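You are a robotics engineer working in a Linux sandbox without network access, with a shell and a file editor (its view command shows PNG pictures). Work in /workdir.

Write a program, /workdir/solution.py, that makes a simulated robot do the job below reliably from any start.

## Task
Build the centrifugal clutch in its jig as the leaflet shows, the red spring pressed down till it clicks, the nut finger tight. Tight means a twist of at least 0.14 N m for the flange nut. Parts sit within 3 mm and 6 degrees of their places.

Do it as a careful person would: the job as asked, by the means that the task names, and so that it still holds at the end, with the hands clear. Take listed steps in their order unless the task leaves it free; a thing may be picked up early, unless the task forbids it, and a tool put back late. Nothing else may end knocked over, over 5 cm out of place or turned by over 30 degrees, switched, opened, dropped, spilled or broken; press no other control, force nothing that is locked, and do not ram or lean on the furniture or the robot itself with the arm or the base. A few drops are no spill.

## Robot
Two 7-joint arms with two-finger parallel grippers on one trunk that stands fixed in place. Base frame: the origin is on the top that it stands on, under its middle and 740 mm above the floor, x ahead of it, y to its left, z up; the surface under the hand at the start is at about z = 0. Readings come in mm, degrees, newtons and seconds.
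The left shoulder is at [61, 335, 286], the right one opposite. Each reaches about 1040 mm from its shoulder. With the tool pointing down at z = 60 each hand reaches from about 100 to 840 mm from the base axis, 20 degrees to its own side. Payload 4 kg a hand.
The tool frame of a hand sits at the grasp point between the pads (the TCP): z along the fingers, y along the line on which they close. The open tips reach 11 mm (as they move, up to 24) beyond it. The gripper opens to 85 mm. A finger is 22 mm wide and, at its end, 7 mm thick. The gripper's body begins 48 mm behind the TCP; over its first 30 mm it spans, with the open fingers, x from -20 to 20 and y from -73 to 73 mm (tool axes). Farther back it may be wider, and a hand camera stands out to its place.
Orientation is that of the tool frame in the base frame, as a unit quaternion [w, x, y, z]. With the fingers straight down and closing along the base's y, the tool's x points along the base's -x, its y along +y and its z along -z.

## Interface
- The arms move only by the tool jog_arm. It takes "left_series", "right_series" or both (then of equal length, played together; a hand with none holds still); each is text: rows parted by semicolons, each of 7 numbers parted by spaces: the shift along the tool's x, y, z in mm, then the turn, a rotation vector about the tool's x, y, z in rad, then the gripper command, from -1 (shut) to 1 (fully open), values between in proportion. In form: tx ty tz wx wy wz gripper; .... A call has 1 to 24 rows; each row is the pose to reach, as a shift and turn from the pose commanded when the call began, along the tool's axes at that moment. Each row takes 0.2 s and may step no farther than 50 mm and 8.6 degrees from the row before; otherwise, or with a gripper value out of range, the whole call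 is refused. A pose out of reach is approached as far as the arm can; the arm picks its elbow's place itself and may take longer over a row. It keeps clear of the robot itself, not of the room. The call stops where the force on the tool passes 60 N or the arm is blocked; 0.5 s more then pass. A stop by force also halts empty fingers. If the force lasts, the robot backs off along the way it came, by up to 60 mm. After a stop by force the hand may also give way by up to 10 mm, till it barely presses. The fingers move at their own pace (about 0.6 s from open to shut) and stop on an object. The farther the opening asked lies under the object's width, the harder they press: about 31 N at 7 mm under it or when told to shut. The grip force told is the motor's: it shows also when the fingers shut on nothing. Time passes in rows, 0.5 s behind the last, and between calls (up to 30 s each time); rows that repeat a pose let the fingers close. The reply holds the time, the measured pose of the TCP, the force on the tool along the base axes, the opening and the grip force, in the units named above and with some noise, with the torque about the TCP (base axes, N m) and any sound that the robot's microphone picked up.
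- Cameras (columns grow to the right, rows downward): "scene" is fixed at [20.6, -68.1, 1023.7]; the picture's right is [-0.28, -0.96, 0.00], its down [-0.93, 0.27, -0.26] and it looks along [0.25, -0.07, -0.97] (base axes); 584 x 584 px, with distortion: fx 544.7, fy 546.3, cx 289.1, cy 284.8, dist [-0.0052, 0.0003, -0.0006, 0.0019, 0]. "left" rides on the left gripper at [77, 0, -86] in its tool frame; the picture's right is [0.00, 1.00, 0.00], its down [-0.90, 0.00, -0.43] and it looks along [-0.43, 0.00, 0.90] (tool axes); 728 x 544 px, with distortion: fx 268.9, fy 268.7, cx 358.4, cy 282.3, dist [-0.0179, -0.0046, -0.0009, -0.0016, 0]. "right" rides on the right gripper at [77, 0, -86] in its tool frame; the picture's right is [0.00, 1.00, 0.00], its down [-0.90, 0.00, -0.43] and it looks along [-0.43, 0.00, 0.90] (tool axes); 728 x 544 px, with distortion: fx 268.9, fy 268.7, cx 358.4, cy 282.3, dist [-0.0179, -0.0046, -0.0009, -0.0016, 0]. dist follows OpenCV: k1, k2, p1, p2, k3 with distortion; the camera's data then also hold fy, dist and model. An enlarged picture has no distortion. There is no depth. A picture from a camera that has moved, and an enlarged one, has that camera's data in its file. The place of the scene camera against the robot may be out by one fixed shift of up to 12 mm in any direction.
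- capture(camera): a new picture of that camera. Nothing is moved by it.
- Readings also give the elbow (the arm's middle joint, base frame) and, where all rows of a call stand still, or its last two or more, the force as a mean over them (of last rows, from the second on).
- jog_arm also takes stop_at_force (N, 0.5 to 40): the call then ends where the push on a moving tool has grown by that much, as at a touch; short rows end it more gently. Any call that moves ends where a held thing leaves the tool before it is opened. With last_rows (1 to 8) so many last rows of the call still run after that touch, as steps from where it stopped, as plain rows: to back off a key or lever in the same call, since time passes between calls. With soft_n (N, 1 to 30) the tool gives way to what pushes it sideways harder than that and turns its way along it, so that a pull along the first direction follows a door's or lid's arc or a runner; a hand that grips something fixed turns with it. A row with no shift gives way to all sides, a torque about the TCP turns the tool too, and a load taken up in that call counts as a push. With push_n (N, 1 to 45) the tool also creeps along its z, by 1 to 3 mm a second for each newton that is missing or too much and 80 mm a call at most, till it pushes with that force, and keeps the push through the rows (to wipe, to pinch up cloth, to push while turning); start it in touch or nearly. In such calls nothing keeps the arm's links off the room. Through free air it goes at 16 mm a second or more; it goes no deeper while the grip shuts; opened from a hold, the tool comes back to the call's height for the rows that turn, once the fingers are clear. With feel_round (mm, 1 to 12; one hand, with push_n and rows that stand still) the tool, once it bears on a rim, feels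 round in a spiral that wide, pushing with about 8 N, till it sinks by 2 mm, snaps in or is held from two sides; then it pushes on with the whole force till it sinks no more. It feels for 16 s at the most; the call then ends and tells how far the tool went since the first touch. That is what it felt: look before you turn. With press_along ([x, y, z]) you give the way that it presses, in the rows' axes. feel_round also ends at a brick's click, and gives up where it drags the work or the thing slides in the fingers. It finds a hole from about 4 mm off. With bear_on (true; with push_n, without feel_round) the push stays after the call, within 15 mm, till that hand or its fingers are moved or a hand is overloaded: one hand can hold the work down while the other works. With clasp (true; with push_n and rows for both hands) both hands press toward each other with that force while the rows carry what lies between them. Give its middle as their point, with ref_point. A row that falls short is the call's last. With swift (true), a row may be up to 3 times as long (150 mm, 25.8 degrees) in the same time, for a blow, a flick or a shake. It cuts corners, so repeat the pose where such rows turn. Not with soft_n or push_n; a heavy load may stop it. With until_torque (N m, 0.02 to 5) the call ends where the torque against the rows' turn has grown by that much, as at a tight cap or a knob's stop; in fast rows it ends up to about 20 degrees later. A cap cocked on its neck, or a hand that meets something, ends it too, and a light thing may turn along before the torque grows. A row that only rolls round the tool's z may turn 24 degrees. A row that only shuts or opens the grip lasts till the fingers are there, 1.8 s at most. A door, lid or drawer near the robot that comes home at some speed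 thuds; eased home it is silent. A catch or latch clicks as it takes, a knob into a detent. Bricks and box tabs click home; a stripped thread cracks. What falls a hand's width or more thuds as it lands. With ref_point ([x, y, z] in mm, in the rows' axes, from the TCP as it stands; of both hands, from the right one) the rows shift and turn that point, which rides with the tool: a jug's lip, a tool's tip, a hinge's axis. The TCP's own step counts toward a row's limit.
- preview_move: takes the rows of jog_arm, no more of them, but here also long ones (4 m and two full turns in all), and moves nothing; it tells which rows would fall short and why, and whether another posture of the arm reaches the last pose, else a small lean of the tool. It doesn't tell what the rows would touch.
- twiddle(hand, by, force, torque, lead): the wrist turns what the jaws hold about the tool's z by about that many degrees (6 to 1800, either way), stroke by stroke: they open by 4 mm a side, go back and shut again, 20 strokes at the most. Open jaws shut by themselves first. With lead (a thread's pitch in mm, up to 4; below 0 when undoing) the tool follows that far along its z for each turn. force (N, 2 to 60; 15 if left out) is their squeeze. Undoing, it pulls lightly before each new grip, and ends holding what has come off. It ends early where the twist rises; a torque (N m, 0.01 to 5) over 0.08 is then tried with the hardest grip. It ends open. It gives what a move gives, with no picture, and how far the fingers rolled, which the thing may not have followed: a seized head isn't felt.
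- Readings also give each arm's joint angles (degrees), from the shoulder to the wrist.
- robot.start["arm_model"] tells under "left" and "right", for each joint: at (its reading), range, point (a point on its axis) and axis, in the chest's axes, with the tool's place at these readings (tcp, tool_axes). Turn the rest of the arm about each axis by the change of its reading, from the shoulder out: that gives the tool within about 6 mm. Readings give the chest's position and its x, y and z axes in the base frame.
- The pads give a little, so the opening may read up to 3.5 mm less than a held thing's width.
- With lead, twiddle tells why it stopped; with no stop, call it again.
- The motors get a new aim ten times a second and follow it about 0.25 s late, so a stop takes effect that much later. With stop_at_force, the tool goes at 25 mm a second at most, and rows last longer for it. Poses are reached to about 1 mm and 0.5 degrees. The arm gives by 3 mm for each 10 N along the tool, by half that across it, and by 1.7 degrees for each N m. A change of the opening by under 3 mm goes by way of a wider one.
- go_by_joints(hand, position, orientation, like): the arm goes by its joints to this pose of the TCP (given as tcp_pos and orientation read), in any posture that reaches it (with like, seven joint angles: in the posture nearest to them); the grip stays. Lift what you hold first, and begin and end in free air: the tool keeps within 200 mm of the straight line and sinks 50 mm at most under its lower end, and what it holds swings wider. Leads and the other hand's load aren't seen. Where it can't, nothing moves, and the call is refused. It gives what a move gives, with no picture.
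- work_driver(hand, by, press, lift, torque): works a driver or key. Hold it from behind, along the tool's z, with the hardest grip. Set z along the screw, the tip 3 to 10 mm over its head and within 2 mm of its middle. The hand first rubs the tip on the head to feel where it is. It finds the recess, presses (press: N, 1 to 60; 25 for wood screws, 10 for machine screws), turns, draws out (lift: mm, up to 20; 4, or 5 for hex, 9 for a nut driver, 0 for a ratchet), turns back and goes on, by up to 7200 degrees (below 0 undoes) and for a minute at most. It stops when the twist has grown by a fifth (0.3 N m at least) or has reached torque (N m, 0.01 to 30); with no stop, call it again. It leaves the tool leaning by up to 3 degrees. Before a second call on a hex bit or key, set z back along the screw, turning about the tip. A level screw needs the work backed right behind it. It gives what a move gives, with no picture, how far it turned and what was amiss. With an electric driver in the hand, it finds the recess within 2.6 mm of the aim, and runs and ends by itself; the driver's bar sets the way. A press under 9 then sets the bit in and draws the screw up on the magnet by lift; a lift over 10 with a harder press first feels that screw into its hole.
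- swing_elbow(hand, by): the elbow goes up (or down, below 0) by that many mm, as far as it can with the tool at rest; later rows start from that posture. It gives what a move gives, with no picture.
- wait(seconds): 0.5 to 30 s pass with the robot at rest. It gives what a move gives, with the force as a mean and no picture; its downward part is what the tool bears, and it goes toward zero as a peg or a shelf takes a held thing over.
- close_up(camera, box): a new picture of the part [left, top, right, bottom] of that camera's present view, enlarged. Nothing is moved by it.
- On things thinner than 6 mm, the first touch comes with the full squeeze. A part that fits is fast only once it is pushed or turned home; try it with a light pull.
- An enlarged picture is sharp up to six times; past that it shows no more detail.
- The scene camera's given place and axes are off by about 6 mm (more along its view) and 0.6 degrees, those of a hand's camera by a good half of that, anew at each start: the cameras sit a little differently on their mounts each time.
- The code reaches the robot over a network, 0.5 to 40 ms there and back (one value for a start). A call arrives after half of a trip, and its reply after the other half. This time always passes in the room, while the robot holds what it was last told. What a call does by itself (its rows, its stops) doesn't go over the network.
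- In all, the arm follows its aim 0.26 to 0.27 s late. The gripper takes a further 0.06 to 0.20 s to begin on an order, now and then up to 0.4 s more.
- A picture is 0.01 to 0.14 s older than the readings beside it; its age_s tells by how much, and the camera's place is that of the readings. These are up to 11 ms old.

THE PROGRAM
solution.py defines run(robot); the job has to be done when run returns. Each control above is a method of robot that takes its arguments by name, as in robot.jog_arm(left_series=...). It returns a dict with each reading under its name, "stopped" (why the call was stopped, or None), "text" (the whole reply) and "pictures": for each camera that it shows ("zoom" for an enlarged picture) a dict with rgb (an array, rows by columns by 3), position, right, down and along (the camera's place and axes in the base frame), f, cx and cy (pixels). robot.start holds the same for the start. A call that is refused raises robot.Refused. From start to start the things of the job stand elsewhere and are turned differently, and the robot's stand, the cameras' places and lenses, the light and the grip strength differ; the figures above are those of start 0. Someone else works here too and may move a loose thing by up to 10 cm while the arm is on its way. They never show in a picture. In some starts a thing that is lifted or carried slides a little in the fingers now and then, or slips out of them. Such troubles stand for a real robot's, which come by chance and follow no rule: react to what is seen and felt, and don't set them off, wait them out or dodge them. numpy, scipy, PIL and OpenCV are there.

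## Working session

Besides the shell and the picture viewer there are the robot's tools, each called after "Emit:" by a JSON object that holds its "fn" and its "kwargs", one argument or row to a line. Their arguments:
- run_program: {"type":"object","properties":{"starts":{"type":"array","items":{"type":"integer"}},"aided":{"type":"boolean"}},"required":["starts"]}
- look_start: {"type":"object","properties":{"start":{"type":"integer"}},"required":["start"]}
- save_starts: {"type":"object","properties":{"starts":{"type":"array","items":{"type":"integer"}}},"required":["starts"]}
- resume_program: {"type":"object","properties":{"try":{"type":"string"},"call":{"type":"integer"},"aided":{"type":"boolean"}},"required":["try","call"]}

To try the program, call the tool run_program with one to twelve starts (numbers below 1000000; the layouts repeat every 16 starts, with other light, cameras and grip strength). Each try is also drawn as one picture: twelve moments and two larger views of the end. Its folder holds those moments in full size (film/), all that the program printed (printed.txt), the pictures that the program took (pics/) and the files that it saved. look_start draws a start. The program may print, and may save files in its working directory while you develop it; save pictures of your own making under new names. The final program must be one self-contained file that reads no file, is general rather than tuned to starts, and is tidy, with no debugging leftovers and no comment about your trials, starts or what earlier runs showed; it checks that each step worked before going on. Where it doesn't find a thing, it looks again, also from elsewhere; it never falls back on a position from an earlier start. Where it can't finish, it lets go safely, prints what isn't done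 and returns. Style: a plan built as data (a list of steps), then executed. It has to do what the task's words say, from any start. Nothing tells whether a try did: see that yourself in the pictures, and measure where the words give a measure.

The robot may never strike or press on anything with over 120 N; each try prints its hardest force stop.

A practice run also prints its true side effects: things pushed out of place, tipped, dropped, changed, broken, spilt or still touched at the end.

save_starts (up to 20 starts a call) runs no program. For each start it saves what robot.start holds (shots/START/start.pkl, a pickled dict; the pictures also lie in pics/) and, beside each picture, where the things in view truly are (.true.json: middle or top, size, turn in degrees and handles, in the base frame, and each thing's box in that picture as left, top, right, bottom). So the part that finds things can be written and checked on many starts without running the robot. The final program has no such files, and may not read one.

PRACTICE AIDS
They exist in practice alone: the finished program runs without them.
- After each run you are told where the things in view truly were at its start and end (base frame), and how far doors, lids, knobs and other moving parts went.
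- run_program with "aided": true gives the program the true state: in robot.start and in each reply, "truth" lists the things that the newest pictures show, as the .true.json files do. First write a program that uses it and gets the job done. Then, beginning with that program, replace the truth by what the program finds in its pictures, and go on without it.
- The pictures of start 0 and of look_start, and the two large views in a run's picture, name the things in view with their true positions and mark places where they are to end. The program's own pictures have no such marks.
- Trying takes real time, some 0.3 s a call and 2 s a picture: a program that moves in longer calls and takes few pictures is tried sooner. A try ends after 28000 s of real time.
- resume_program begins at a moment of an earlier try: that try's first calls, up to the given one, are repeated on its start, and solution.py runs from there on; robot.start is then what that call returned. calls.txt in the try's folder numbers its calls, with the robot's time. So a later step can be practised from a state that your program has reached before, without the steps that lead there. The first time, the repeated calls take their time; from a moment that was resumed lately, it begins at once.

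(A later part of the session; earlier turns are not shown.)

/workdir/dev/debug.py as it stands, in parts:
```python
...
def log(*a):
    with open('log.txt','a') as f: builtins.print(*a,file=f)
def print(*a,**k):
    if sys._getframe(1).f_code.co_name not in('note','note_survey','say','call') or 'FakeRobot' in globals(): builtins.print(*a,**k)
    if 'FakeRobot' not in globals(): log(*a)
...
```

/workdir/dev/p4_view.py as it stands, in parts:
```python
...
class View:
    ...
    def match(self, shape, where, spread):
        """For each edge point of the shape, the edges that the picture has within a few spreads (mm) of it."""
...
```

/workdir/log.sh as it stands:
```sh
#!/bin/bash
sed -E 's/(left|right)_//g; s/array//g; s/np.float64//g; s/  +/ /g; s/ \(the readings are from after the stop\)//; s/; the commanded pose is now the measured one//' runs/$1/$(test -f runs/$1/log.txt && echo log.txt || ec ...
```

Emit:
{"fn": "run_program", "kwargs": {
  "starts": [31,32,33,34,35,36,37,39,40,43,45,46]
}}

```text
start 31: the program ran to its end; ended at 1115 s after 495 calls; force stops 0; side effects: none; picture: runs/019_start31/film.png
truly, at the start (base frame, mm): clutch shoe middle [449.0, 126.0, 22.0], turned 76.0 degrees; clutch shoe middle [241.0, -139.0, 22.0], turned 127.0 degrees; clutch shoe middle [357.0, 151.0, 22.0], turned 104.0 degrees; three-cornered shoe cover middle [277.0, 70.0, 24.0], turned -90.0 degrees; drum spacer middle [198.0, 42.0, 18.0], turned -157.0 degrees; bronze bush middle [281.0, -255.0, 23.0], turned -147.0 degrees; sprocket drum middle [443.0, -327.0, 36.0], turned 28.0 degrees; drum washer middle [260.0, -380.0, 24.0], turned -90.0 degrees; red garter spring middle [375.0, 70.0, 26.0], turned -90.0 degrees; flange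 nut middle [454.0, -208.0, 20.0], turned -112.0 degrees; clutch back plate middle [320.0, -150.0, 63.0], turned -90.0 degrees; clutch leaflet middle [610.0, -150.0, 133.0], turned -90.0 degrees; clutch board middle [330.0, -150.0, 14.0], turned -90.0 degrees
truly, at the end (base frame, mm): clutch shoe middle [325.0, -170.0, 61.0], turned -119.0 degrees; clutch shoe middle [336.0, -135.0, 61.0], turned 0.0 degrees; clutch shoe middle [300.0, -143.0, 61.0], turned 120.0 degrees; three-cornered shoe cover middle [327.0, -150.0, 70.0], turned -89.0 degrees; drum spacer middle [321.0, -150.0, 76.0], turned -137.0 degrees; bronze bush middle [320.0, -150.0, 89.0], turned -150.0 degrees; sprocket drum middle [319.0, -149.0, 75.0], turned 30.0 degrees; drum washer middle [321.0, -150.0, 99.0], turned -80.0 degrees; red garter spring middle [320.0, -150.0, 66.0], turned -78.0 degrees; flange nut middle [320.0, -150.0, 106.0], turned -91.0 degrees; clutch back plate middle [320.0, -150.0, 63.0], turned -89.0 degrees
Done: first shoe.
second shoe: the shoe is not in the fingers.
Done: second shoe.
Done: third shoe.
red spring: the left arm was stopped on its way: stopped in row 15 (left hand): the held thing left the tool; the commanded pose is now the measured one.
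Done: red spring.
Done: cover.
Done: spacer.
Done: bush.
Done: drum.
Done: washer.
Done: flange nut.

start 32: the program ran to its end; ended at 1160 s after 500 calls; force stops 0; side effects: none; picture: runs/019_start32/film.png
truly, at the start (base frame, mm): clutch shoe middle [104.0, 10.0, 8.0], turned 152.0 degrees; clutch shoe middle [136.0, -154.0, 22.0], turned -44.0 degrees; clutch shoe middle [332.0, 61.0, 22.0], turned -126.0 degrees; three-cornered shoe cover middle [227.0, 170.0, 24.0], turned -90.0 degrees; drum spacer middle [450.0, 10.0, 4.0], turned -53.0 degrees; bronze bush middle [238.0, -159.0, 23.0], turned -20.0 degrees; sprocket drum middle [190.0, -385.0, 32.0], turned -136.0 degrees; drum washer middle [210.0, -280.0, 24.0], turned -90.0 degrees; red garter spring middle [325.0, 170.0, 26.0], turned -90.0 degrees; flange nut middle [168.0, -235.0, 20.0], turned 97.0 degrees; clutch leaflet middle [560.0, -50.0, 133.0], turned -90.0 degrees; clutch back plate middle [270.0, -50.0, 63.0], turned -90.0 degrees; clutch board middle [280.0, -50.0, 14.0], turned -90.0 degrees
truly, at the end (base frame, mm): clutch shoe middle [250.0, -43.0, 61.0], turned 120.0 degrees; clutch shoe middle [274.0, -71.0, 61.0], turned -120.0 degrees; clutch shoe middle [286.0, -36.0, 61.0], turned 0.0 degrees; three-cornered shoe cover middle [277.0, -50.0, 70.0], turned -91.0 degrees; drum spacer middle [270.0, -51.0, 76.0], turned -81.0 degrees; bronze bush middle [270.0, -50.0, 89.0], turned -16.0 degrees; sprocket drum middle [269.0, -51.0, 75.0], turned -135.0 degrees; drum washer middle [271.0, -50.0, 99.0], turned -83.0 degrees; red garter spring middle [270.0, -50.0, 66.0], turned -122.0 degrees; flange nut middle [270.0, -50.0, 106.0], turned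 179.0 degrees
Done: first shoe.
Done: second shoe.
Done: third shoe.
Done: red spring.
Done: cover.
Done: spacer.
Done: bush.
drum: the right arm was stopped on its way: stopped in row 8 (right hand): the held thing left the tool; the commanded pose is now the measured one.
drum: the drum is no longer where it was.
Done: drum.
Done: washer.
Done: flange nut.

start 33: the program ran to its end; ended at 1168 s after 531 calls; force stops 0; side effects: none; picture: runs/019_start33/film.png
truly, at the start (base frame, mm): clutch shoe middle [106.0, 36.0, 8.0], turned -9.0 degrees; clutch shoe middle [267.0, -128.0, 22.0], turned -31.0 degrees; clutch shoe middle [404.0, -84.0, 22.0], turned 135.0 degrees; three-cornered shoe cover middle [227.0, 170.0, 24.0], turned -90.0 degrees; drum spacer middle [159.0, 114.0, 18.0], turned 121.0 degrees; bronze bush middle [313.0, -319.0, 23.0], turned 152.0 degrees; sprocket drum middle [98.0, -126.0, 30.0], turned -56.0 degrees; drum washer middle [210.0, -280.0, 24.0], turned -90.0 degrees; red garter spring middle [325.0, 170.0, 26.0], turned -90.0 degrees; flange nut middle [427.0, -216.0, 20.0], turned 31.0 degrees; clutch leaflet middle [560.0, -50.0, 133.0], turned -90.0 degrees; clutch back plate middle [270.0, -50.0, 63.0], turned -90.0 degrees; clutch board middle [280.0, -50.0, 14.0], turned -90.0 degrees
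truly, at the end (base frame, mm): clutch shoe middle [274.0, -70.0, 61.0], turned -120.0 degrees; clutch shoe middle [250.0, -43.0, 61.0], turned 120.0 degrees; clutch shoe middle [286.0, -36.0, 61.0], turned -1.0 degrees; three-cornered shoe cover middle [277.0, -50.0, 70.0], turned -91.0 degrees; drum spacer middle [270.0, -50.0, 76.0], turned 123.0 degrees; bronze bush middle [270.0, -50.0, 89.0], turned 153.0 degrees; sprocket drum middle [270.0, -49.0, 75.0], turned -68.0 degrees; drum washer middle [270.0, -49.0, 99.0], turned -84.0 degrees; red garter spring middle [270.0, -50.0, 66.0], turned -136.0 degrees; flange nut middle [270.0, -50.0, 106.0], turned 43.0 degrees
Done: first shoe.
Done: second shoe.
Done: third shoe.
red spring: it isn't home yet.
Done: red spring.
Done: cover.
Done: spacer.
Done: bush.
Done: drum.
Done: washer.
Done: flange nut.

start 34: the program ran to its end; ended at 2375 s after 940 calls; force stops 0; side effects: none; picture: runs/019_start34/film.png
truly, at the start (base frame, mm): clutch shoe middle [241.0, 306.0, 22.0], turned -75.0 degrees; clutch shoe middle [117.0, 136.0, 15.0], turned 141.0 degrees; clutch shoe middle [234.0, 100.0, 22.0], turned 126.0 degrees; three-cornered shoe cover middle [227.0, 220.0, 24.0], turned -90.0 degrees; drum spacer middle [339.0, -220.0, 18.0], turned 177.0 degrees; bronze bush middle [136.0, 82.0, 23.0], turned 139.0 degrees; sprocket drum middle [101.0, -158.0, 30.0], turned 35.0 degrees; drum washer middle [210.0, -230.0, 24.0], turned -90.0 degrees; red garter spring middle [325.0, 220.0, 26.0], turned -90.0 degrees; flange nut middle [454.0, -108.0, 9.0], turned -33.0 degrees; clutch leaflet middle [560.0, 0.0, 133.0], turned -90.0 degrees; clutch back plate middle [270.0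, 0.0, 63.0], turned -90.0 degrees; clutch board middle [280.0, 0.0, 14.0], turned -90.0 degrees
truly, at the end (base frame, mm): clutch shoe middle [275.0, -21.0, 61.0], turned -121.0 degrees; clutch shoe middle [250.0, 6.0, 61.0], turned 120.0 degrees; clutch shoe middle [286.0, 13.0, 61.0], turned 1.0 degrees; three-cornered shoe cover middle [277.0, 0.0, 70.0], turned -90.0 degrees; drum spacer middle [270.0, -1.0, 76.0], turned 163.0 degrees; bronze bush middle [270.0, 0.0, 89.0], turned 140.0 degrees; sprocket drum middle [270.0, 0.0, 75.0], turned 29.0 degrees; drum washer middle [270.0, 0.0, 99.0], turned -84.0 degrees; red garter spring middle [270.0, 0.0, 66.0], turned -135.0 degrees; flange nut middle [270.0, 0.0, 106.0], turned 58.0 degrees
Done: first shoe.
Done: second shoe.
Done: third shoe.
red spring: it isn't home yet.
Done: red spring.
Done: cover.
Done: spacer.
Done: bush.
Done: drum.
Done: washer.
flange nut: the fingers met something beside the nut.
flange nut: the fingers met something beside the nut.
flange nut: the fingers met something beside the nut.
flange nut: the fingers met something beside the nut.
flange nut: the fingers met something beside the nut.
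flange nut: the nut is not in the fingers.
flange nut: the nut is not in the fingers.
Done: flange nut.

start 35: the program ran to its end; ended at 948 s after 429 calls; force stops 0; side effects: none; picture: runs/019_start35/film.png
truly, at the start (base frame, mm): clutch shoe middle [207.0, -91.0, 22.0], turned 4.0 degrees; clutch shoe middle [473.0, 141.0, 22.0], turned 131.0 degrees; clutch shoe middle [402.0, -151.0, 8.0], turned 36.0 degrees; three-cornered shoe cover middle [230.0, -23.0, 24.0], turned 0.0 degrees; drum spacer middle [522.0, 10.0, 18.0], turned -42.0 degrees; bronze bush middle [518.0, 50.0, 23.0], turned -85.0 degrees; sprocket drum middle [658.0, 88.0, 36.0], turned 36.0 degrees; drum washer middle [680.0, -40.0, 24.0], turned 0.0 degrees; red garter spring middle [230.0, 75.0, 26.0], turned 0.0 degrees; flange nut middle [739.0, -82.0, 20.0], turned 40.0 degrees; clutch leaflet middle [441.0, 308.0, 133.0], turned -1.0 degrees; clutch back plate middle [450.0, 20.0, 63.0], turned 0.0 degrees; clutch board middle [450.0, 30.0, 14.0], turned 0.0 degrees
truly, at the end (base frame, mm): clutch shoe middle [436.0, 35.0, 61.0], turned 89.0 degrees; clutch shoe middle [443.0, 0.0, 61.0], turned -151.0 degrees; clutch shoe middle [470.0, 23.0, 61.0], turned -31.0 degrees; three-cornered shoe cover middle [450.0, 26.0, 70.0], turned -2.0 degrees; drum spacer middle [450.0, 19.0, 76.0], turned 74.0 degrees; bronze bush middle [450.0, 20.0, 89.0], turned -3.0 degrees; sprocket drum middle [451.0, 20.0, 75.0], turned 22.0 degrees; drum washer middle [450.0, 20.0, 99.0], turned -12.0 degrees; red garter spring middle [450.0, 20.0, 66.0], turned 28.0 degrees; flange nut middle [450.0, 20.0, 106.0], turned 121.0 degrees; clutch leaflet middle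 [441.0, 308.0, 133.0], turned -1.0 degrees; clutch back plate middle [450.0, 20.0, 63.0], turned -1.0 degrees
Done: first shoe.
Done: second shoe.
Done: third shoe.
Done: red spring.
Done: cover.
Done: spacer.
Done: bush.
Done: drum.
Done: washer.
Done: flange nut.

start 36: the program ran to its end; ended at 887 s after 402 calls; force stops 0; side effects: none; picture: runs/019_start36/film.png
truly, at the start (base frame, mm): clutch shoe middle [333.0, 143.0, 22.0], turned -102.0 degrees; clutch shoe middle [432.0, -134.0, 16.0], turned -83.0 degrees; clutch shoe middle [556.0, -56.0, 22.0], turned 28.0 degrees; three-cornered shoe cover middle [230.0, -23.0, 24.0], turned 0.0 degrees; drum spacer middle [330.0, 49.0, 18.0], turned -89.0 degrees; bronze bush middle [545.0, 28.0, 23.0], turned 148.0 degrees; sprocket drum middle [700.0, -141.0, 31.0], turned -34.0 degrees; drum washer middle [680.0, -40.0, 24.0], turned 0.0 degrees; red garter spring middle [230.0, 75.0, 26.0], turned 0.0 degrees; flange nut middle [590.0, 124.0, 20.0], turned 34.0 degrees; clutch leaflet middle [508.0, 295.0, 133.0], turned 0.0 degrees; clutch back plate middle [450.0, 20.0, 63.0], turned 0.0 degrees; clutch board middle [450.0, 30.0, 14.0], turned 0.0 degrees
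truly, at the end (base frame, mm): clutch shoe middle [444.0, 0.0, 61.0], turned -149.0 degrees; clutch shoe middle [471.0, 24.0, 61.0], turned -29.0 degrees; clutch shoe middle [437.0, 36.0, 61.0], turned 91.0 degrees; three-cornered shoe cover middle [450.0, 27.0, 70.0], turned 0.0 degrees; drum spacer middle [450.0, 20.0, 76.0], turned -85.0 degrees; bronze bush middle [451.0, 20.0, 89.0], turned 148.0 degrees; sprocket drum middle [450.0, 21.0, 75.0], turned -30.0 degrees; drum washer middle [450.0, 20.0, 99.0], turned 6.0 degrees; red garter spring middle [450.0, 20.0, 66.0], turned 37.0 degrees; flange nut middle [450.0, 20.0, 106.0], turned 148.0 degrees; clutch leaflet middle [508.0, 295.0, 133.0], turned 0.0 degrees; clutch back plate middle [450.0, 20.0, 63.0], turned 0.0 degrees
Done: first shoe.
Done: second shoe.
Done: third shoe.
Done: red spring.
Done: cover.
Done: spacer.
Done: bush.
Done: drum.
Done: washer.
Done: flange nut.

start 37: the program ran to its end; ended at 981 s after 423 calls; force stops 0; side effects: none; picture: runs/019_start37/film.png
truly, at the start (base frame, mm): clutch shoe middle [96.0, 2.0, 8.0], turned 38.0 degrees; clutch shoe middle [306.0, 297.0, 22.0], turned -70.0 degrees; clutch shoe middle [263.0, -141.0, 22.0], turned -78.0 degrees; three-cornered shoe cover middle [227.0, 220.0, 24.0], turned -90.0 degrees; drum spacer middle [341.0, 5.0, 18.0], turned -86.0 degrees; bronze bush middle [333.0, -307.0, 23.0], turned -74.0 degrees; sprocket drum middle [392.0, -181.0, 36.0], turned 102.0 degrees; drum washer middle [210.0, -230.0, 24.0], turned -90.0 degrees; red garter spring middle [325.0, 220.0, 26.0], turned -90.0 degrees; flange nut middle [403.0, -66.0, 20.0], turned 23.0 degrees; clutch leaflet middle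 [557.0, -7.0, 133.0], turned -89.0 degrees; clutch back plate middle [270.0, 0.0, 63.0], turned -90.0 degrees; clutch board middle [280.0, 0.0, 14.0], turned -90.0 degrees
truly, at the end (base frame, mm): clutch shoe middle [286.0, 14.0, 61.0], turned 0.0 degrees; clutch shoe middle [250.0, 7.0, 61.0], turned 120.0 degrees; clutch shoe middle [274.0, -20.0, 61.0], turned -120.0 degrees; three-cornered shoe cover middle [277.0, 0.0, 70.0], turned -91.0 degrees; drum spacer middle [270.0, 0.0, 76.0], turned -11.0 degrees; bronze bush middle [270.0, 0.0, 89.0], turned -68.0 degrees; sprocket drum middle [271.0, 0.0, 75.0], turned 104.0 degrees; drum washer middle [270.0, 0.0, 99.0], turned -83.0 degrees; red garter spring middle [270.0, 0.0, 66.0], turned -142.0 degrees; flange nut middle [270.0, 0.0, 106.0], turned 59.0 degrees
Done: first shoe.
Done: second shoe.
Done: third shoe.
Done: red spring.
Done: cover.
Done: spacer.
Done: bush.
Done: drum.
Done: washer.
Done: flange nut.

start 39: the program ran to its end; ended at 1059 s after 462 calls; force stops 0; side effects: none; picture: runs/019_start39/film.png
truly, at the start (base frame, mm): clutch shoe middle [445.0, 181.0, 22.0], turned 96.0 degrees; clutch shoe middle [415.0, -91.0, 22.0], turned -60.0 degrees; clutch shoe middle [163.0, -147.0, 8.0], turned 155.0 degrees; three-cornered shoe cover middle [277.0, 120.0, 24.0], turned -90.0 degrees; drum spacer middle [471.0, 27.0, 18.0], turned -107.0 degrees; bronze bush middle [216.0, -386.0, 23.0], turned -84.0 degrees; sprocket drum middle [438.0, -263.0, 36.0], turned -155.0 degrees; drum washer middle [260.0, -330.0, 24.0], turned -90.0 degrees; red garter spring middle [375.0, 120.0, 26.0], turned -90.0 degrees; flange nut middle [209.0, -301.0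, 20.0], turned 147.0 degrees; clutch back plate middle [320.0, -100.0, 63.0], turned -90.0 degrees; clutch leaflet middle [615.0, -97.0, 133.0], turned -91.0 degrees; clutch board middle [330.0, -100.0, 14.0], turned -90.0 degrees
truly, at the end (base frame, mm): clutch shoe middle [335.0, -86.0, 61.0], turned 2.0 degrees; clutch shoe middle [300.0, -94.0, 61.0], turned 122.0 degrees; clutch shoe middle [325.0, -120.0, 61.0], turned -118.0 degrees; three-cornered shoe cover middle [328.0, -100.0, 70.0], turned -89.0 degrees; drum spacer middle [320.0, -100.0, 76.0], turned -73.0 degrees; sprocket drum middle [319.0, -99.0, 75.0], turned -149.0 degrees; drum washer middle [321.0, -100.0, 99.0], turned -81.0 degrees; red garter spring middle [320.0, -100.0, 66.0], turned -153.0 degrees; flange nut middle [320.0, -100.0, 106.0], turned -107.0 degrees
Done: first shoe.
Done: second shoe.
Done: third shoe.
Done: red spring.
Done: cover.
Done: spacer.
Done: bush.
Done: drum.
Done: washer.
Done: flange nut.

start 40: the program ran to its end; ended at 3186 s after 1092 calls; force stops 0; side effects: none; picture: runs/019_start40/film.png
truly, at the start (base frame, mm): clutch shoe middle [102.0, 4.0, 8.0], turned 33.0 degrees; clutch shoe middle [149.0, -130.0, 22.0], turned -14.0 degrees; clutch shoe middle [155.0, 139.0, 22.0], turned -10.0 degrees; three-cornered shoe cover middle [227.0, 170.0, 24.0], turned -90.0 degrees; drum spacer middle [110.0, -218.0, 4.0], turned -105.0 degrees; bronze bush middle [196.0, -328.0, 23.0], turned -75.0 degrees; sprocket drum middle [394.0, -148.0, 36.0], turned 76.0 degrees; drum washer middle [210.0, -280.0, 24.0], turned -90.0 degrees; red garter spring middle [325.0, 170.0, 26.0], turned -90.0 degrees; flange nut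 middle [202.0, -400.0, 6.0], turned -53.0 degrees; clutch leaflet middle [563.0, -73.0, 133.0], turned -91.0 degrees; clutch back plate middle [270.0, -50.0, 63.0], turned -90.0 degrees; clutch board middle [280.0, -50.0, 14.0], turned -90.0 degrees
truly, at the end (base frame, mm): clutch shoe middle [286.0, -37.0, 61.0], turned 0.0 degrees; clutch shoe middle [321.0, 70.0, 22.0], turned -90.0 degrees; clutch shoe middle [275.0, -71.0, 61.0], turned -121.0 degrees; three-cornered shoe cover middle [227.0, 170.0, 24.0], turned -90.0 degrees; drum spacer middle [110.0, -218.0, 4.0], turned -105.0 degrees; bronze bush middle [196.0, -328.0, 23.0], turned -75.0 degrees; sprocket drum middle [394.0, -148.0, 36.0], turned 76.0 degrees; drum washer middle [210.0, -280.0, 24.0], turned -90.0 degrees; red garter spring middle [325.0, 170.0, 26.0], turned -90.0 degrees; flange nut middle [202.0, -400.0, 6.0], turned -53.0 degrees
first shoe: the shoe doesn't come up.
Done: first shoe.
second shoe: the shoe has slid too far in the fingers.
second shoe: the shoe has slid too far in the fingers.
second shoe: the shoe is not in the fingers.
second shoe: the shoe is not in the fingers.
second shoe: the shoe is not in the fingers.
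second shoe: it isn't home yet.
second shoe: it isn't home yet.
second shoe: the shoe is not in the fingers.
second shoe: the shoe is not in the fingers.
second shoe: it isn't home yet.
second shoe: it isn't home yet.
second shoe: the shoe is not in the fingers.
second shoe: the shoe has slid too far in the fingers.
Done: second shoe.
third shoe: the shoe is not in the fingers.
third shoe: the shoe is not in the fingers.
third shoe: the shoe is not in the fingers.
third shoe: the shoe is not in the fingers.
third shoe: the shoe is not in the fingers.
third shoe: the shoe is not in the fingers.
third shoe: the shoe is not in the fingers.
third shoe: the shoe is not in the fingers.
third shoe: the shoe is not in the fingers.
third shoe: the shoe is not in the fingers.
third shoe: the shoe is not in the fingers.
Stopped, as the third shoe doesn't go on. Not done: third shoe, red spring, cover, spacer, bush, drum, washer, flange nut.

start 43: the program ran to its end; ended at 975 s after 433 calls; force stops 0; side effects: none; picture: runs/019_start43/film.png
truly, at the start (base frame, mm): clutch shoe middle [460.0, -18.0, 22.0], turned 81.0 degrees; clutch shoe middle [318.0, -165.0, 22.0], turned -61.0 degrees; clutch shoe middle [190.0, -144.0, 22.0], turned -36.0 degrees; three-cornered shoe cover middle [277.0, 170.0, 24.0], turned -90.0 degrees; drum spacer middle [406.0, -74.0, 18.0], turned -133.0 degrees; bronze bush middle [436.0, 51.0, 23.0], turned 101.0 degrees; sprocket drum middle [454.0, -180.0, 36.0], turned 82.0 degrees; drum washer middle [260.0, -280.0, 24.0], turned -90.0 degrees; red garter spring middle [375.0, 170.0, 26.0], turned -90.0 degrees; flange nut middle [471.0, -107.0, 20.0], turned 15.0 degrees; clutch back plate middle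 [320.0, -50.0, 63.0], turned -90.0 degrees; clutch board middle [330.0, -50.0, 14.0], turned -90.0 degrees; clutch leaflet middle [610.0, -50.0, 133.0], turned -90.0 degrees
truly, at the end (base frame, mm): clutch shoe middle [335.0, -36.0, 61.0], turned 0.0 degrees; clutch shoe middle [324.0, -70.0, 61.0], turned -119.0 degrees; clutch shoe middle [300.0, -44.0, 61.0], turned 120.0 degrees; three-cornered shoe cover middle [327.0, -50.0, 70.0], turned -90.0 degrees; drum spacer middle [320.0, -50.0, 76.0], turned -129.0 degrees; bronze bush middle [320.0, -50.0, 89.0], turned 104.0 degrees; sprocket drum middle [320.0, -51.0, 75.0], turned 75.0 degrees; drum washer middle [320.0, -50.0, 99.0], turned -84.0 degrees; red garter spring middle [320.0, -50.0, 66.0], turned -80.0 degrees; flange nut middle [320.0, -50.0, 106.0], turned 44.0 degrees
Done: first shoe.
Done: second shoe.
Done: third shoe.
Done: red spring.
Done: cover.
Done: spacer.
Done: bush.
drum: it isn't home yet.
Done: drum.
Done: washer.
Done: flange nut.

start 45: the program crashed; ended at 13 s after 5 calls; force stops 0; side effects: none; picture: runs/019_start45/film.png
truly, at the start (base frame, mm): clutch shoe middle [167.0, 12.0, 17.0], turned -167.0 degrees; clutch shoe middle [243.0, 163.0, 22.0], turned 23.0 degrees; clutch shoe middle [452.0, 13.0, 22.0], turned -78.0 degrees; three-cornered shoe cover middle [277.0, 270.0, 24.0], turned -90.0 degrees; drum spacer middle [407.0, 106.0, 18.0], turned -10.0 degrees; bronze bush middle [438.0, -162.0, 23.0], turned 65.0 degrees; sprocket drum middle [211.0, -276.0, 32.0], turned -96.0 degrees; drum washer middle [260.0, -180.0, 24.0], turned -90.0 degrees; red garter spring middle [375.0, 270.0, 26.0], turned -90.0 degrees; flange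 nut middle [152.0, -62.0, 6.0], turned 175.0 degrees; clutch leaflet middle [606.0, 94.0, 133.0], turned -89.0 degrees; clutch back plate middle [320.0, 50.0, 63.0], turned -90.0 degrees; clutch board middle [330.0, 50.0, 14.0], turned -90.0 degrees
truly, at the end (base frame, mm): clutch shoe middle [167.0, 12.0, 17.0], turned -167.0 degrees; clutch shoe middle [243.0, 163.0, 22.0], turned 23.0 degrees; clutch shoe middle [452.0, 13.0, 22.0], turned -78.0 degrees; three-cornered shoe cover middle [277.0, 270.0, 24.0], turned -90.0 degrees; drum spacer middle [407.0, 106.0, 18.0], turned -10.0 degrees; bronze bush middle [438.0, -162.0, 23.0], turned 65.0 degrees; sprocket drum middle [211.0, -276.0, 32.0], turned -96.0 degrees; drum washer middle [260.0, -180.0, 24.0], turned -90.0 degrees; red garter spring middle [375.0, 270.0, 26.0], turned -90.0 degrees; flange nut middle [152.0, -62.0, 6.0], turned 175.0 degrees; clutch back plate middle [320.0, 50.0, 63.0], turned -90.0 degrees; clutch board middle [330.0, 50.0, 14.0], turned -90.0 degrees; clutch leaflet middle [606.0, 94.0, 133.0], turned -89.0 degrees; fuel filter packet middle [200.0, -675.0, 10.0], turned -85.0 degrees
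Traceback (most recent call last):
  File "solution.py", line 2061, in run
    builder.survey(builder.learn_place())
                   ~~~~~~~~~~~~~~~~~~~^^
  File "solution.py", line 1236, in learn_place
    room.jig = find_back_plate(view, room.board)
               ~~~~~~~~~~~~~~~^^^^^^^^^^^^^^^^^^
  File "solution.py", line 619, in find_back_plate
    _, red, blue = np.moveaxis(logs - board_colour(view, board), -1, 0)
                               ~~~~~^~~~~~~~~~~~~~~~~~~~~~~~~~~
TypeError: unsupported operand type(s) for -: 'float' and 'NoneType'

start 46: the program ran to its end; ended at 1146 s after 472 calls; force stops 0; side effects: none; picture: runs/019_start46/film.png
truly, at the start (base frame, mm): clutch shoe middle [197.0, -124.0, 22.0], turned -176.0 degrees; clutch shoe middle [421.0, 103.0, 22.0], turned -71.0 degrees; clutch shoe middle [116.0, 20.0, 15.0], turned -8.0 degrees; three-cornered shoe cover middle [227.0, 120.0, 24.0], turned -90.0 degrees; drum spacer middle [375.0, -375.0, 18.0], turned 180.0 degrees; bronze bush middle [389.0, -307.0, 23.0], turned -85.0 degrees; sprocket drum middle [286.0, -243.0, 36.0], turned -115.0 degrees; drum washer middle [210.0, -330.0, 24.0], turned -90.0 degrees; red garter spring middle [325.0, 120.0, 26.0], turned -90.0 degrees; flange nut middle [411.0, -212.0, 20.0], turned 177.0 degrees; clutch leaflet middle [564.0, -13.0, 133.0], turned -90.0 degrees; clutch back plate middle [270.0, -100.0, 63.0], turned -90.0 degrees; clutch board middle [280.0, -100.0, 14.0], turned -90.0 degrees
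truly, at the end (base frame, mm): clutch shoe middle [285.0, -86.0, 61.0], turned 1.0 degrees; clutch shoe middle [274.0, -120.0, 61.0], turned -120.0 degrees; clutch shoe middle [250.0, -93.0, 61.0], turned 121.0 degrees; three-cornered shoe cover middle [277.0, -100.0, 70.0], turned -90.0 degrees; drum spacer middle [270.0, -100.0, 76.0], turned 176.0 degrees; bronze bush middle [270.0, -100.0, 89.0], turned -81.0 degrees; sprocket drum middle [271.0, -100.0, 75.0], turned -109.0 degrees; drum washer middle [270.0, -100.0, 99.0], turned -81.0 degrees; red garter spring middle [270.0, -100.0, 66.0], turned -150.0 degrees; flange nut middle [270.0, -100.0, 106.0], turned -136.0 degrees
Done: first shoe.
Done: second shoe.
third shoe: the shoe is not in the fingers.
third shoe: neither hand can get at the shoe.
Done: third shoe.
Done: red spring.
Done: cover.
Done: spacer.
Done: bush.
Done: drum.
Done: washer.
Done: flange nut.
```

```bash
cd /workdir; ls runs/019_start45 runs/019_start45/pics; ./log.sh 019_start40 200 | grep -v -E 'survey' | sed -n 1,150p
```

```text
runs/019_start45:
calls.txt
film
film.png
pics
printed.txt
solution.py

runs/019_start45/pics:
000_left.json
000_left.png
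000_right.json
000_right.png
000_scene.json
000_scene.png
007_zoom.json
007_zoom.png
== first shoe c56
 2 c62 t1596 inspect shoe {'shoe': 0.77} at [ 149.6 -129.7 21.7] tilt 0.6
 3 c65 t1617 before shoe left jig=True open=71.9 (26.00518163507708, ([ 0., -0., 0.])) 0.76 at [ 149.5 -129.7 21.6] tilt 0.1
 descent False 0.04 False [-0.5, -0.4, 0.1] [ 1.03 -0.14 -0.04] c67
 closed 57.9 57.9 22.0 [0.4, -0.2, 0.0] c68
 in hand [0.75 0.77] across 0.3 tipped 0.1 spin -0.0 slid False [-0.35 0.14 0.08] [-0.77 0.15 0.66] 57.9 c73
 4 c73 t1660 held shoe at [249.1 -44.9 132.2] tilt 0.4
 jig [-0.04 0.33 0. -0. -0. -0. ] 0.7 c74
 down True 22.54 [-0.7, 0.7, -0.1] [ 0.11 -0.52 0. -0.01 0.18 -0.11] c79
 !! jog_arm stopped in row 2 (left hand): it sank and bears again, or is held from two sides c80
 round 15.26 c80
 !! jog_arm stopped in row 2 (left hand): it sank and bears again, or is held from two sides c81
 round 15.56 c81
first shoe: the shoe doesn't come up.
 seen 0 0.13 [-0.96 2.62 -2.8 ] 7.0 1.5 c90
 5 c90 t1765 seated shoe 0.55 at None tilt None
 6 c97 t1848 inspect shoe {'shoe': 0.75} at [101.7 4.2 7.5] tilt 1.2
 7 c100 t1876 before shoe left jig=False open=43 (164.18054803792086, ([2.73, 9.62, 0. ])) 0.71 at [101.4 4.2 7.6] tilt 0.2
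 descent False -0.6 False [-1.0, 0.1, 0.5] [-0.01 0.03 0.6 ] c106
 closed 28.6 29 22.1 [-0.3, -0.6, 0.6] c107
 in hand [0.8 0.8] across 0.3 tipped 0.2 spin -0.2 slid False [-0.35 -0.07 0.03] [-0.6 -0.1 0.41] 28.6 c113
 8 c113 t1926 held shoe at [ 279.4 -171. 47. ] tilt 0.4
 9 c128 t1993 inspect shoe {'shoe': 0.76} at [ 281.2 -170.6 21.9] tilt 1.0
 10 c131 t2011 before shoe right jig=True open=71.9 (-110.12720300278569, ([ 0., -0., 0.])) 0.79 at [ 281.1 -170.7 21.8] tilt 0.2
 descent False -0.67 False [-0.1, -0.4, 0.1] [0.98 0.26 0.67] c137
 closed 57.7 57.9 23.1 [-0.8, 0.6, 1.0] c138
 in hand [0.82 0.83] across 0.0 tipped 0.2 spin 0.1 slid False [-0.08 -0.02 0.07] [-0.45 -0.01 0.57] 57.7 c143
 11 c143 t2048 held shoe at [284.3 -36.8 131.6] tilt 0.2
 jig [ 0.17 -0.03 -0. -0. 0. -0.75] 0.61 c144
 down True 24.87 [-0.1, -0.2, 0.0] [-0.33 0.31 0. 0.03 -0.02 0.06] c151
 !! jog_arm stopped in row 2 (right hand): it sank and bears again, or is held from two sides c152
 round -1.15 c152
 seen 0 0.78 [ 0.94 -0.73 -0.01] 1.7 0.0 c160
 12 c160 t2132 seated shoe 0.7818869353326512 at [286.9 -36.7 61.2] tilt 1.7
Done: first shoe.
== second shoe c160
 13 c166 t2159 inspect shoe {'shoe': 0.79} at [154.7 139. 21.5] tilt 1.3
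 14 c170 t2176 before shoe right jig=True open=71.9 (-149.48606256719367, ([ 0., -0., 0.])) 0.84 at [154.5 138.9 21.5] tilt 0.3
 descent False -0.71 False [0.3, -1.4, 0.4] [-0.35 1.22 0.71] c174
 closed 58.0 57.9 23.8 [0.0, -0.2, 0.0] c175
 in hand [0.66 0.68] across 0.1 tipped 1.5 spin 0.2 slid False [ 0.05 -0.07 0.02] [-0.22 -0.06 0.32] 58.0 c181
 15 c181 t2209 held shoe at [251.2 -44. 131.5] tilt 0.3
 jig [-0.42 -0.38 0. 0. -0. 1.61] 0.44 c182
 down True 25.14 [0.4, -1.0, -0.2] [-0.94 0.15 -0.01 0.42 0.04 0.1 ] c192
 !! jog_arm stopped in row 2 (right hand): it sank and bears again, or is held from two sides c193
 round 16.36 c193
 !! jog_arm stopped in row 2 (right hand): it sank and bears again, or is held from two sides c194
 round 8.17 c194
 in hand [0.29 0.68] across 0.6 tipped 15.1 spin 1.5 slid True [-0.42 0.24 0. ] [ 1.92 -0.21 -3.28] 58.4 c199
 16 c199 t2288 held shoe at [248.9 -43.3 134.5] tilt 15.0
second shoe: the shoe has slid too far in the fingers.
 in hand [0.73 0.75] across 0.1 tipped 1.0 spin 0.6 slid False [-0.09 -0.05 -0.01] [-0.02 -0.05 -0.07] 58.4 c204
 17 c204 t2310 held shoe at [241.6 69.9 46.2] tilt 0.5
 18 c220 t2363 inspect shoe {'shoe': 0.74} at [240.8 69.3 21.7] tilt 0.8
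 19 c223 t2376 before shoe left jig=True open=71.9 (42.724573980150865, ([ 0., -0., 0.])) 0.76 at [240.6 69.7 21.5] tilt 0.0
 descent False 0.06 False [-0.2, -0.2, -0.3] [-0.88 -0.61 -0.06] c225
 closed 58.1 57.9 22.6 [0.3, -0.8, 0.7] c226
 in hand [0.74 0.77] across 0.2 tipped 0.4 spin -0.0 slid False [-0.1 0.13 0.1 ] [-0.55 0.15 0.74] 58.1 c232
 20 c232 t2410 held shoe at [250.2 -45.2 132.1] tilt 0.3
 jig [ 0.68 -0.22 -0. -0. 0. -0.85] 0.6 c233
 down True 15.52 [-0.1, 0.7, -0.1] [-0.28 0.05 0.01 0.02 0.12 0.31] c243
 round 12.64 c244
 round 10.97 c245
 in hand [0.36 0.77] across 1.2 tipped 10.8 spin -2.6 slid True [0.05 0.07 0.01] [-0.19 0.09 -1.74] 58.5 c250
 21 c250 t2568 held shoe at [250.4 -44.7 133.4] tilt 11.0
 jig [-1.01 0.9 0. -0. -0. -0. ] 0.57 c251
 down True 21.51 [0.1, 1.2, 0.5] [ 1.32 1.08 -0.2 -0.05 -0.03 -0.05] c256
 !! jog_arm stopped in row 2 (left hand): it sank and bears again, or is held from two sides c257
 round 14.01 c257
 round 10.51 c258
 in hand [0.33 0.79] across 1.9 tipped 9.5 spin -4.1 slid True [-0.87 0.21 -0.02] [-0.06 0.03 -3.13] 57.8 c263
 22 c263 t2671 held shoe at [250.4 -43.3 135.4] tilt 9.5
second shoe: the shoe has slid too far in the fingers.
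 in hand [0.78 0.78] across 0.0 tipped 0.1 spin -0.0 slid False [-0.02 -0.03 -0.02] [ 0.08 -0.03 -0.16] 57.8 c269
 23 c269 t2693 held shoe at [240.1 70.2 46.7] tilt 0.2
 24 c280 t2732 inspect shoe {'shoe': 0.76} at [240.8 70.4 22.1] tilt 0.4
 25 c283 t2744 before shoe left jig=True open=71.9 (-110.84285791544218, ([ 0., -0., 0.])) 0.79 at [240.7 70.6 21.8] tilt 0.1
 descent False -1.44 False [0.3, 0.3, 0.5] [-0.33 -0.15 1.44] c286
 closed 57.9 57.9 22.7 [0.6, 0.4, 0.3] c287
 in hand [0.73 0.77] across 0.4 tipped 0.1 spin 0.1 slid False [0.3 0.14 0.12] [-0.24 0.16 0.86] 57.9 c292
 26 c292 t2784 held shoe at [249.9 -43.1 131.1] tilt 0.3
 jig [ 0.44 -0.28 -0. -0. -0. -0.14] 0.59 c293
 down True 15.49 [-0.7, 1.7, 1.0] [-0.14 -0.46 0. 0.17 0.03 -0.02] c299
 round 12.99 c300
 round 11.6 c301
 in hand [0.36 0.78] across 1.8 tipped 9.3 spin -3.2 slid True [-0.91 0.39 -0.01] [-0.73 0.04 -2.13] 58.0 c306
 27 c306 t2941 held shoe at [249. -43.5 133.8] tilt 9.3
 jig [ 0.36 -0.37 -0. 0. -0. 1.02] 0.59 c307
 down True 21.86 [0.4, 0.7, -0.1] [ 0.13 0.23 -0.02 -0.03 0.38 0.04] c310
 !! jog_arm stopped in row 2 (left hand): it sank and bears again, or is held from two sides c311
 round 13.86 c311
second shoe: the shoe is not in the fingers.
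 seen 0 0.33 [ 0.47 0.84 -2.56] 8.7 -5.9 c320
 28 c320 t3048 seated shoe 0.55 at None tilt None
 30 c329 t3368 onjig shoe 0.6633139572015945 at [245. -40.9 74.1] tilt 11.3
 31 c332 t3397 before shoe left jig=True open=71.9 (144.2503529782696, ([ -0.56, -11.25, 0. ])) 0.76 at [244.7 -40.6 74.1] tilt 11.4
 descent False 0.62 False [-0.9, -1.2, 0.3] [-1.04 -0.38 -0.62] c336
 closed 58.0 57.9 23.0 [0.5, -0.4, -0.1] c337
 in hand [0.77 0.77] across 0.3 tipped 0.2 spin 0.3 slid False [-0.25 0.14 0.01] [-0.3 0.15 0.07] 58.0 c342
 32 c342 t3421 held shoe at [249.4 -44.2 132.6] tilt 0.4
 jig [-0.16 0.73 0. -0. 0. -1.65] 0.59 c343
 down True 21.64 [0.2, -0.1, 0.2] [ 0.93 0.07 -0. 0.41 -0.09 -0.21] c350
 !! jog_arm stopped in row 2 (left hand): it sank and bears again, or is held from two sides c351
 round 14.55 c351
 !! jog_arm stopped in row 2 (left hand): it sank and bears again, or is held from two sides c352
 round 13.25 c352
 in hand [0.5 0.77] across 1.6 tipped 4.8 spin 1.7 slid True [-1.45 0.14 -0.03] [-1.33 0.06 -0.94] 58.0 c357
 33 c357 t3495 held shoe at [249.6 -42.1 133. ] tilt 5.2
 jig [-0.36 -0.85 -0. 0. -0. 1.17] 0.59 c358
 down True 14.71 [-1.7, -0.4, 0.8] [-0.35 -0.19 0.03 -0.28 0.01 -0.28] c364
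 round 13.02 c365
 round 12.61 c366
 in hand [0.33 0.78] across 2.1 tipped 9.8 spin 3.3 slid True [-0.97 0. -0.02] [-2.08 0.16 -0.75] 58.0 c371
 34 c371 t3635 held shoe at [248.2 -44.3 132.7] tilt 9.9
 jig [ 0.47 0.67 -0. -0. 0. -0.52] 0.58 c372
 down True 21.79 [-1.0, 0.1, 0.8] [ 0.36 -0.07 -0.08 -0.1 -0.13 -0.09] c377
 !! jog_arm stopped in row 2 (left hand): it sank and bears again, or is held from two sides c378
 round 14.48 c378
second shoe: the shoe is not in the fingers.
 seen 0 0.36 [0.07 1.02 6.54] 9.5 6.9 c387
 35 c387 t3718 seated shoe 0.55 at None tilt None
 37 c396 t3925 onjig shoe 0.6947307917989789 at [253.5 -44.7 76.4] tilt 8.8
 38 c399 t3952 before shoe left jig=True open=71.9 (174.65394116564084, ([-2.59, -8.36, 0. ])) 0.74 at [253.1 -44.6 76.2] tilt 8.9
 descent False -0.46 False [-0.5, -0.5, -0.8] [ 0.98 -1.58 0.46] c404
 closed 58.0 57.9 23.2 [-1.1, -0.6, 0.6] c405
 in hand [0.55 0.76] across 0.1 tipped 5.5 spin -1.0 slid True [-0.34 -0.04 -0.01] [-0.21 0.09 0.5 ] 58.0 c410
 39 c410 t3976 held shoe at [250.5 -43.1 131.4] tilt 5.3
 jig [-0.71 0.22 0. 0. -0. 0.35] 0.58 c411
 down True 21.39 [-0.9, 0.0, -0.1] [ 0.77 0.65 0.09 0.05 0.13 -0.03] c417
 !! jog_arm stopped in row 2 (left hand): it sank and bears again, or is held from two sides c418
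 round 12.79 c418
 !! jog_arm stopped in row 2 (left hand): it sank and bears again, or is held from two sides c419
 round 12.29 c419
 in hand [0.38 0.76] across 2.0 tipped 8.6 spin 1.2 slid True [-1.37 0.28 -0.05] [-1.2 0.1 -1.69] 58.0 c424
 40 c424 t4068 held shoe at [247.7 -43.1 133.1] tilt 8.9
 jig [ 0.79 -0.11 -0. -0. 0. -0.3 ] 0.57 c425
 down True 20.33 [-1.5, 0.3, 0.7] [-0.58 0.01 0.03 -0.05 0.01 0.08] c430
 round 12.91 c431
 !! jog_arm stopped in row 2 (left hand): it sank and bears again, or is held from two sides c432
 round 12.54 c432
 in hand [0.34 0.78] across 3.2 tipped 8.4 spin 5.0 slid True [-2.41 0.19 -0.06] [-2.97 0.17 -1.36] 58.0 c437
 41 c437 t4154 held shoe at [247.8 -42.9 134.4] tilt 8.5
 jig [ 0.07 0.1 -0. 0. -0. 0.07] 0.58 c438
 down True 14.66 [-1.0, -0.3, 0.1] [-0.84 -0.3 0.13 -0.14 0.19 -0.13] c444
 !! jog_arm stopped in row 2 (left hand): the held thing left the tool c445
second shoe: the shoe is not in the fingers.
 seen 0 0.79 [ 1.78 -1.17 15.54] 8.3 10.7 c453
 42 c453 t4206 seated shoe 0.788380370089466 at [252.4 -44.4 76.8] tilt 8.3
second shoe: it isn't home yet.
 seen 0 0.79 [ 1.77 -1.33 15.2 ] 8.4 10.5 c465
```

```bash
cd /workdir; python3 - <<'E'
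import cv2,glob,numpy as np
g=lambda k:cv2.imread(glob.glob(f'/workdir/runs/019_start40/n0{k:02d}*jpg')[0])
rows=[cv2.resize(g(5),(1400,523)),cv2.resize(g(12),(1400,523)),np.hstack([cv2.resize(g(k),(700,523)) for k in (4,20)])]
cv2.imwrite('/tmp/a.png',np.vstack(rows))
E
```

```text
(no output)
```

View /tmp/a.png

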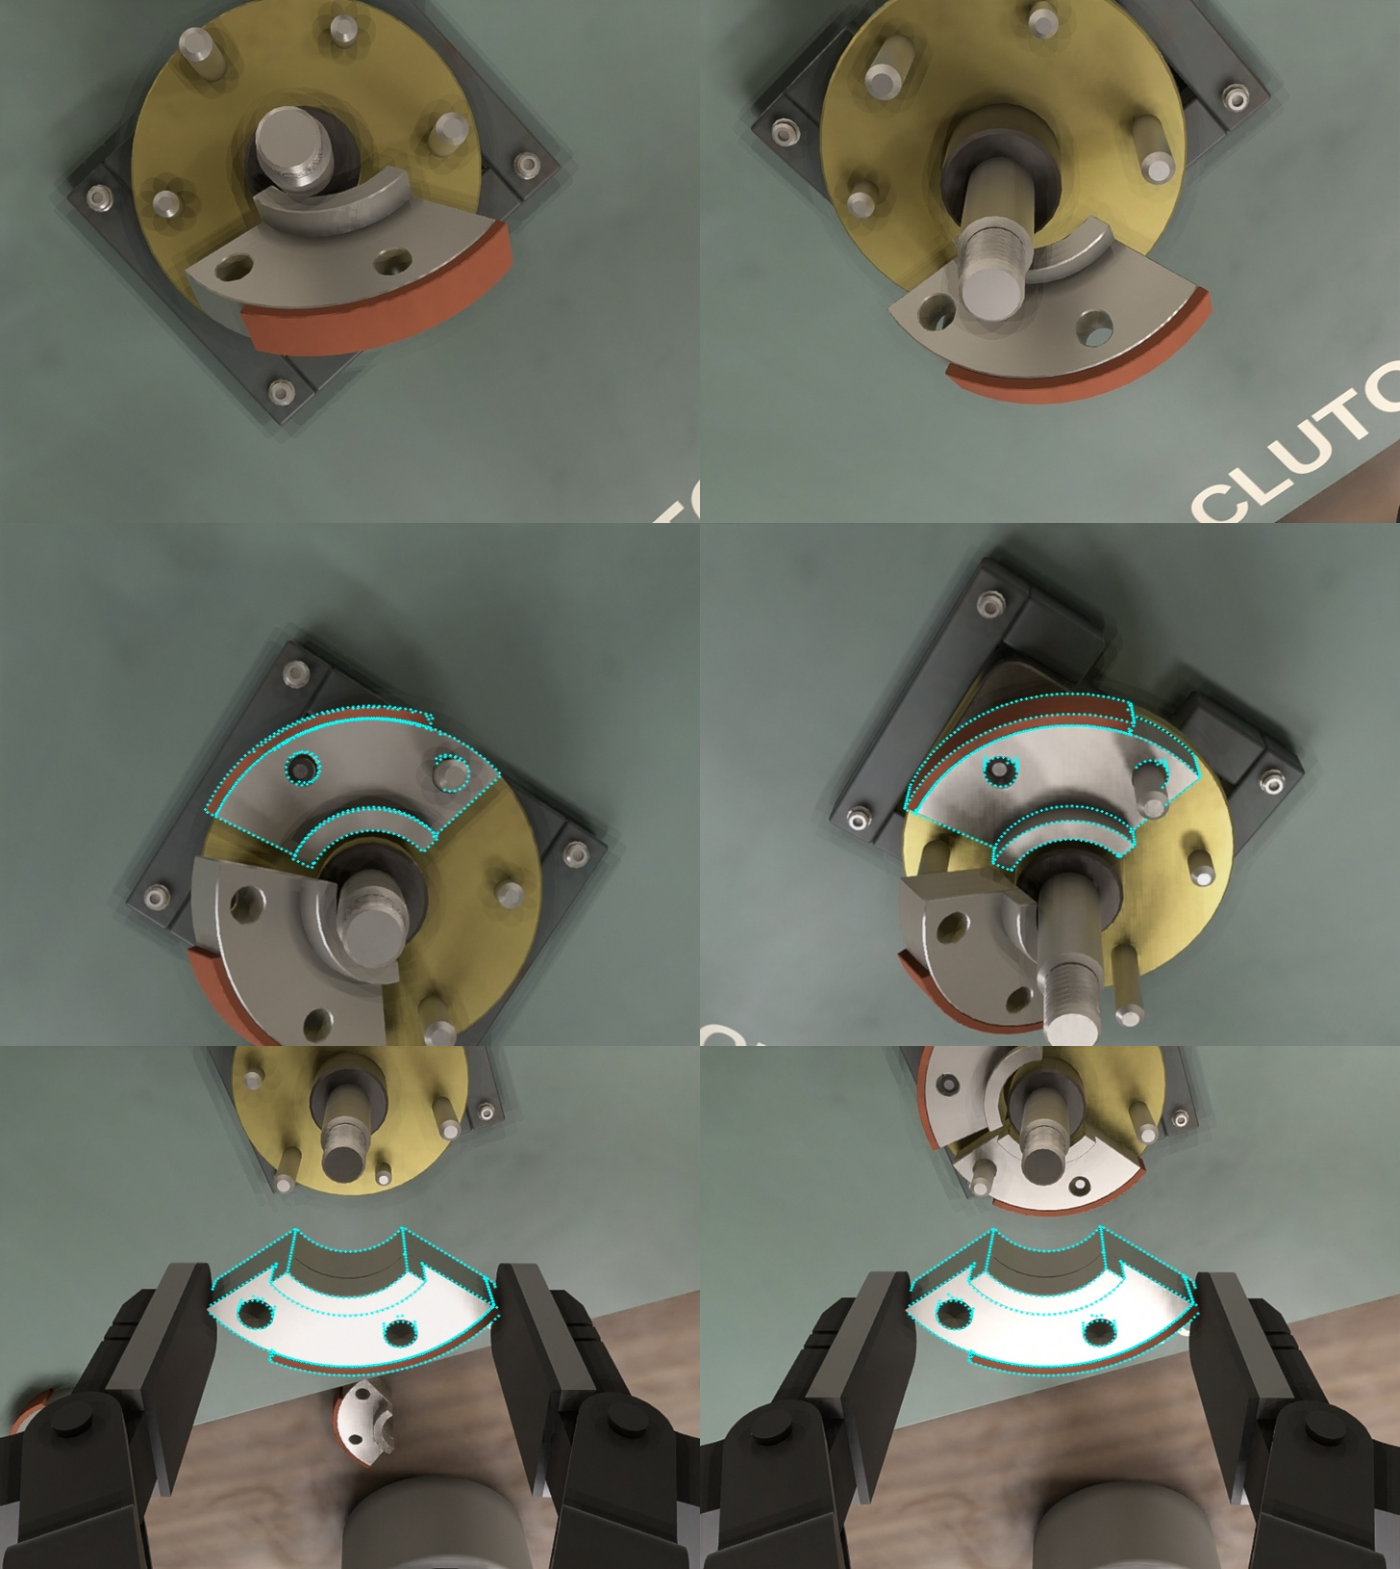

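```bash
cd /workdir; cat > /tmp/s.py <<'E'
import re,glob,sys
for d in sorted(sum([glob.glob(f'/workdir/runs/{r}_start*') for r in sys.argv[1:]],[])):
    try: L=open(d+'/log.txt').read().splitlines()
    except: continue
    step=None;out=[];arm='';f=''
    for l in L:
        if l.startswith('=='): step=l.split()[1:3]
        if step and step[1]!='shoe': continue
        m=re.search(r'before shoe (\w)',l)
        if m: arm=m.group(1)
        m=re.match(r' +closed \S+ \S+ (\S+)',l)
        if m: f=m.group(1)
        m=re.match(r' +jig \[(.*?)\]',l)
        if m: j=[float(x) for x in m.group(1).split()]
        m=re.match(r' +down (\w+) (\S+) \[.*?\] \[(.*?)\]',l)
        if m:
            e=[float(x) for x in m.group(3).split()]
            out.append(f'| {arm}{float(f):.0f}N {float(m.group(2)):.0f} e({e[0]:.1f},{e[1]:.1f})')
        m=re.match(r' +round (\S+)',l)
        if m: out.append(f'>{float(m.group(1)):.0f}')
    print(d[-11:],' '.join(out)[:230])
E
python3 /tmp/s.py 014 019
```

```text
014_start17 | r24N 22 e(0.7,-0.1) >-1 | r24N 7 e(0.2,0.6) >6 | l23N 5 e(-0.1,0.3)
014_start18 | l32N -0 e(1.1,-0.4) | r33N 5 e(-0.3,-0.2) | l35N 6 e(0.5,-0.8)
014_start19 | l31N 0 e(1.1,-0.8) | l32N 4 e(-0.3,-0.0) | r31N 4 e(0.1,0.4)
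014_start21 | l28N -1 e(0.1,-0.1) | l29N 5 e(-0.4,0.1) | l29N 4 e(-0.3,0.4)
014_start22 | r26N -0 e(-0.4,0.3) | l25N 5 e(0.6,-0.0) | r26N 3 e(-0.1,0.7)
014_start23 | r20N 0 e(0.2,0.3) | l21N 5 e(0.8,0.2) | l20N 5 e(-0.2,-0.2)
014_start24 | l35N -1 e(-0.3,0.1) | r35N 5 e(-0.2,-0.1) | l36N 4 e(0.7,0.4)
014_start25 | r32N -0 e(0.3,-0.2) | r32N 6 e(0.2,0.3) | r33N 5 e(-0.2,-0.2)
014_start26 | l30N -1 e(0.2,-0.1) | l32N 5 e(0.5,0.2) | l31N 23 e(-0.2,-0.3) >14 >14 | l31N 7 e(-0.6,0.2)
014_start28 | r26N 1 e(0.3,0.5) | r25N 5 e(0.6,0.8) | l26N 5 e(0.6,0.2)
014_start29 | l33N -1 e(-0.2,-0.1) | r33N 6 e(0.2,-0.0) | r34N 5 e(-0.2,-0.0)
014_start30 | l34N -1 e(-0.4,-0.4) | l36N 5 e(-0.5,-0.1) | r36N 6 e(0.6,0.3)
019_start31 | r37N -0 e(0.8,-0.6) | l37N -1 e(0.5,-0.2) | l38N 5 e(-0.1,-0.1)
019_start32 | l32N -1 e(0.4,-0.3) | r32N 5 e(0.8,-0.1) | r33N 5 e(0.2,0.4)
019_start33 | l30N 0 e(0.7,0.8) | r30N 5 e(1.0,-0.4) | l29N 6 e(-0.3,0.6)
019_start34 | r28N -0 e(-1.0,-0.3) | l28N 4 e(0.1,-0.4) | l28N 5 e(-0.4,-0.0)
019_start35 | l26N -1 e(0.0,-0.7) | l26N 5 e(-0.0,-0.3) | r25N 5 e(0.1,-0.5)
019_start36 | l37N -0 e(0.3,-0.5) | l37N 5 e(0.3,-0.5) | r37N 5 e(0.3,-0.2)
019_start37 | l33N -1 e(-0.2,-0.2) | r32N 5 e(0.3,0.1) | r34N 6 e(-0.1,-0.4)
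019_start39 | l36N -0 e(0.2,-0.1) | r37N 4 e(-0.2,0.2) | r36N 4 e(0.1,0.1)
019_start40 | l22N 23 e(0.1,-0.5) >15 >16 | r23N 25 e(-0.3,0.3) >-1 | r24N 25 e(-0.9,0.1) >16 >8 | l23N 16 e(-0.3,0.1) >13 >11 | l23N 22 e(1.3,1.1) >14 >11 | l23N 15 e(-0.1,-0.5) >13 >12 | l23N 22 e(0.1,0.2) >14 | l23N 22 e(0.9,0.1) >15 >13 |
019_start43 | l28N 22 e(0.0,-1.1) >-1 | r28N 4 e(0.2,0.2) | l28N 5 e(0.1,0.3)
019_start46 | r33N 0 e(-0.1,0.5) | l33N 1 e(0.1,-0.1) | r33N 5 e(0.3,0.5)
```

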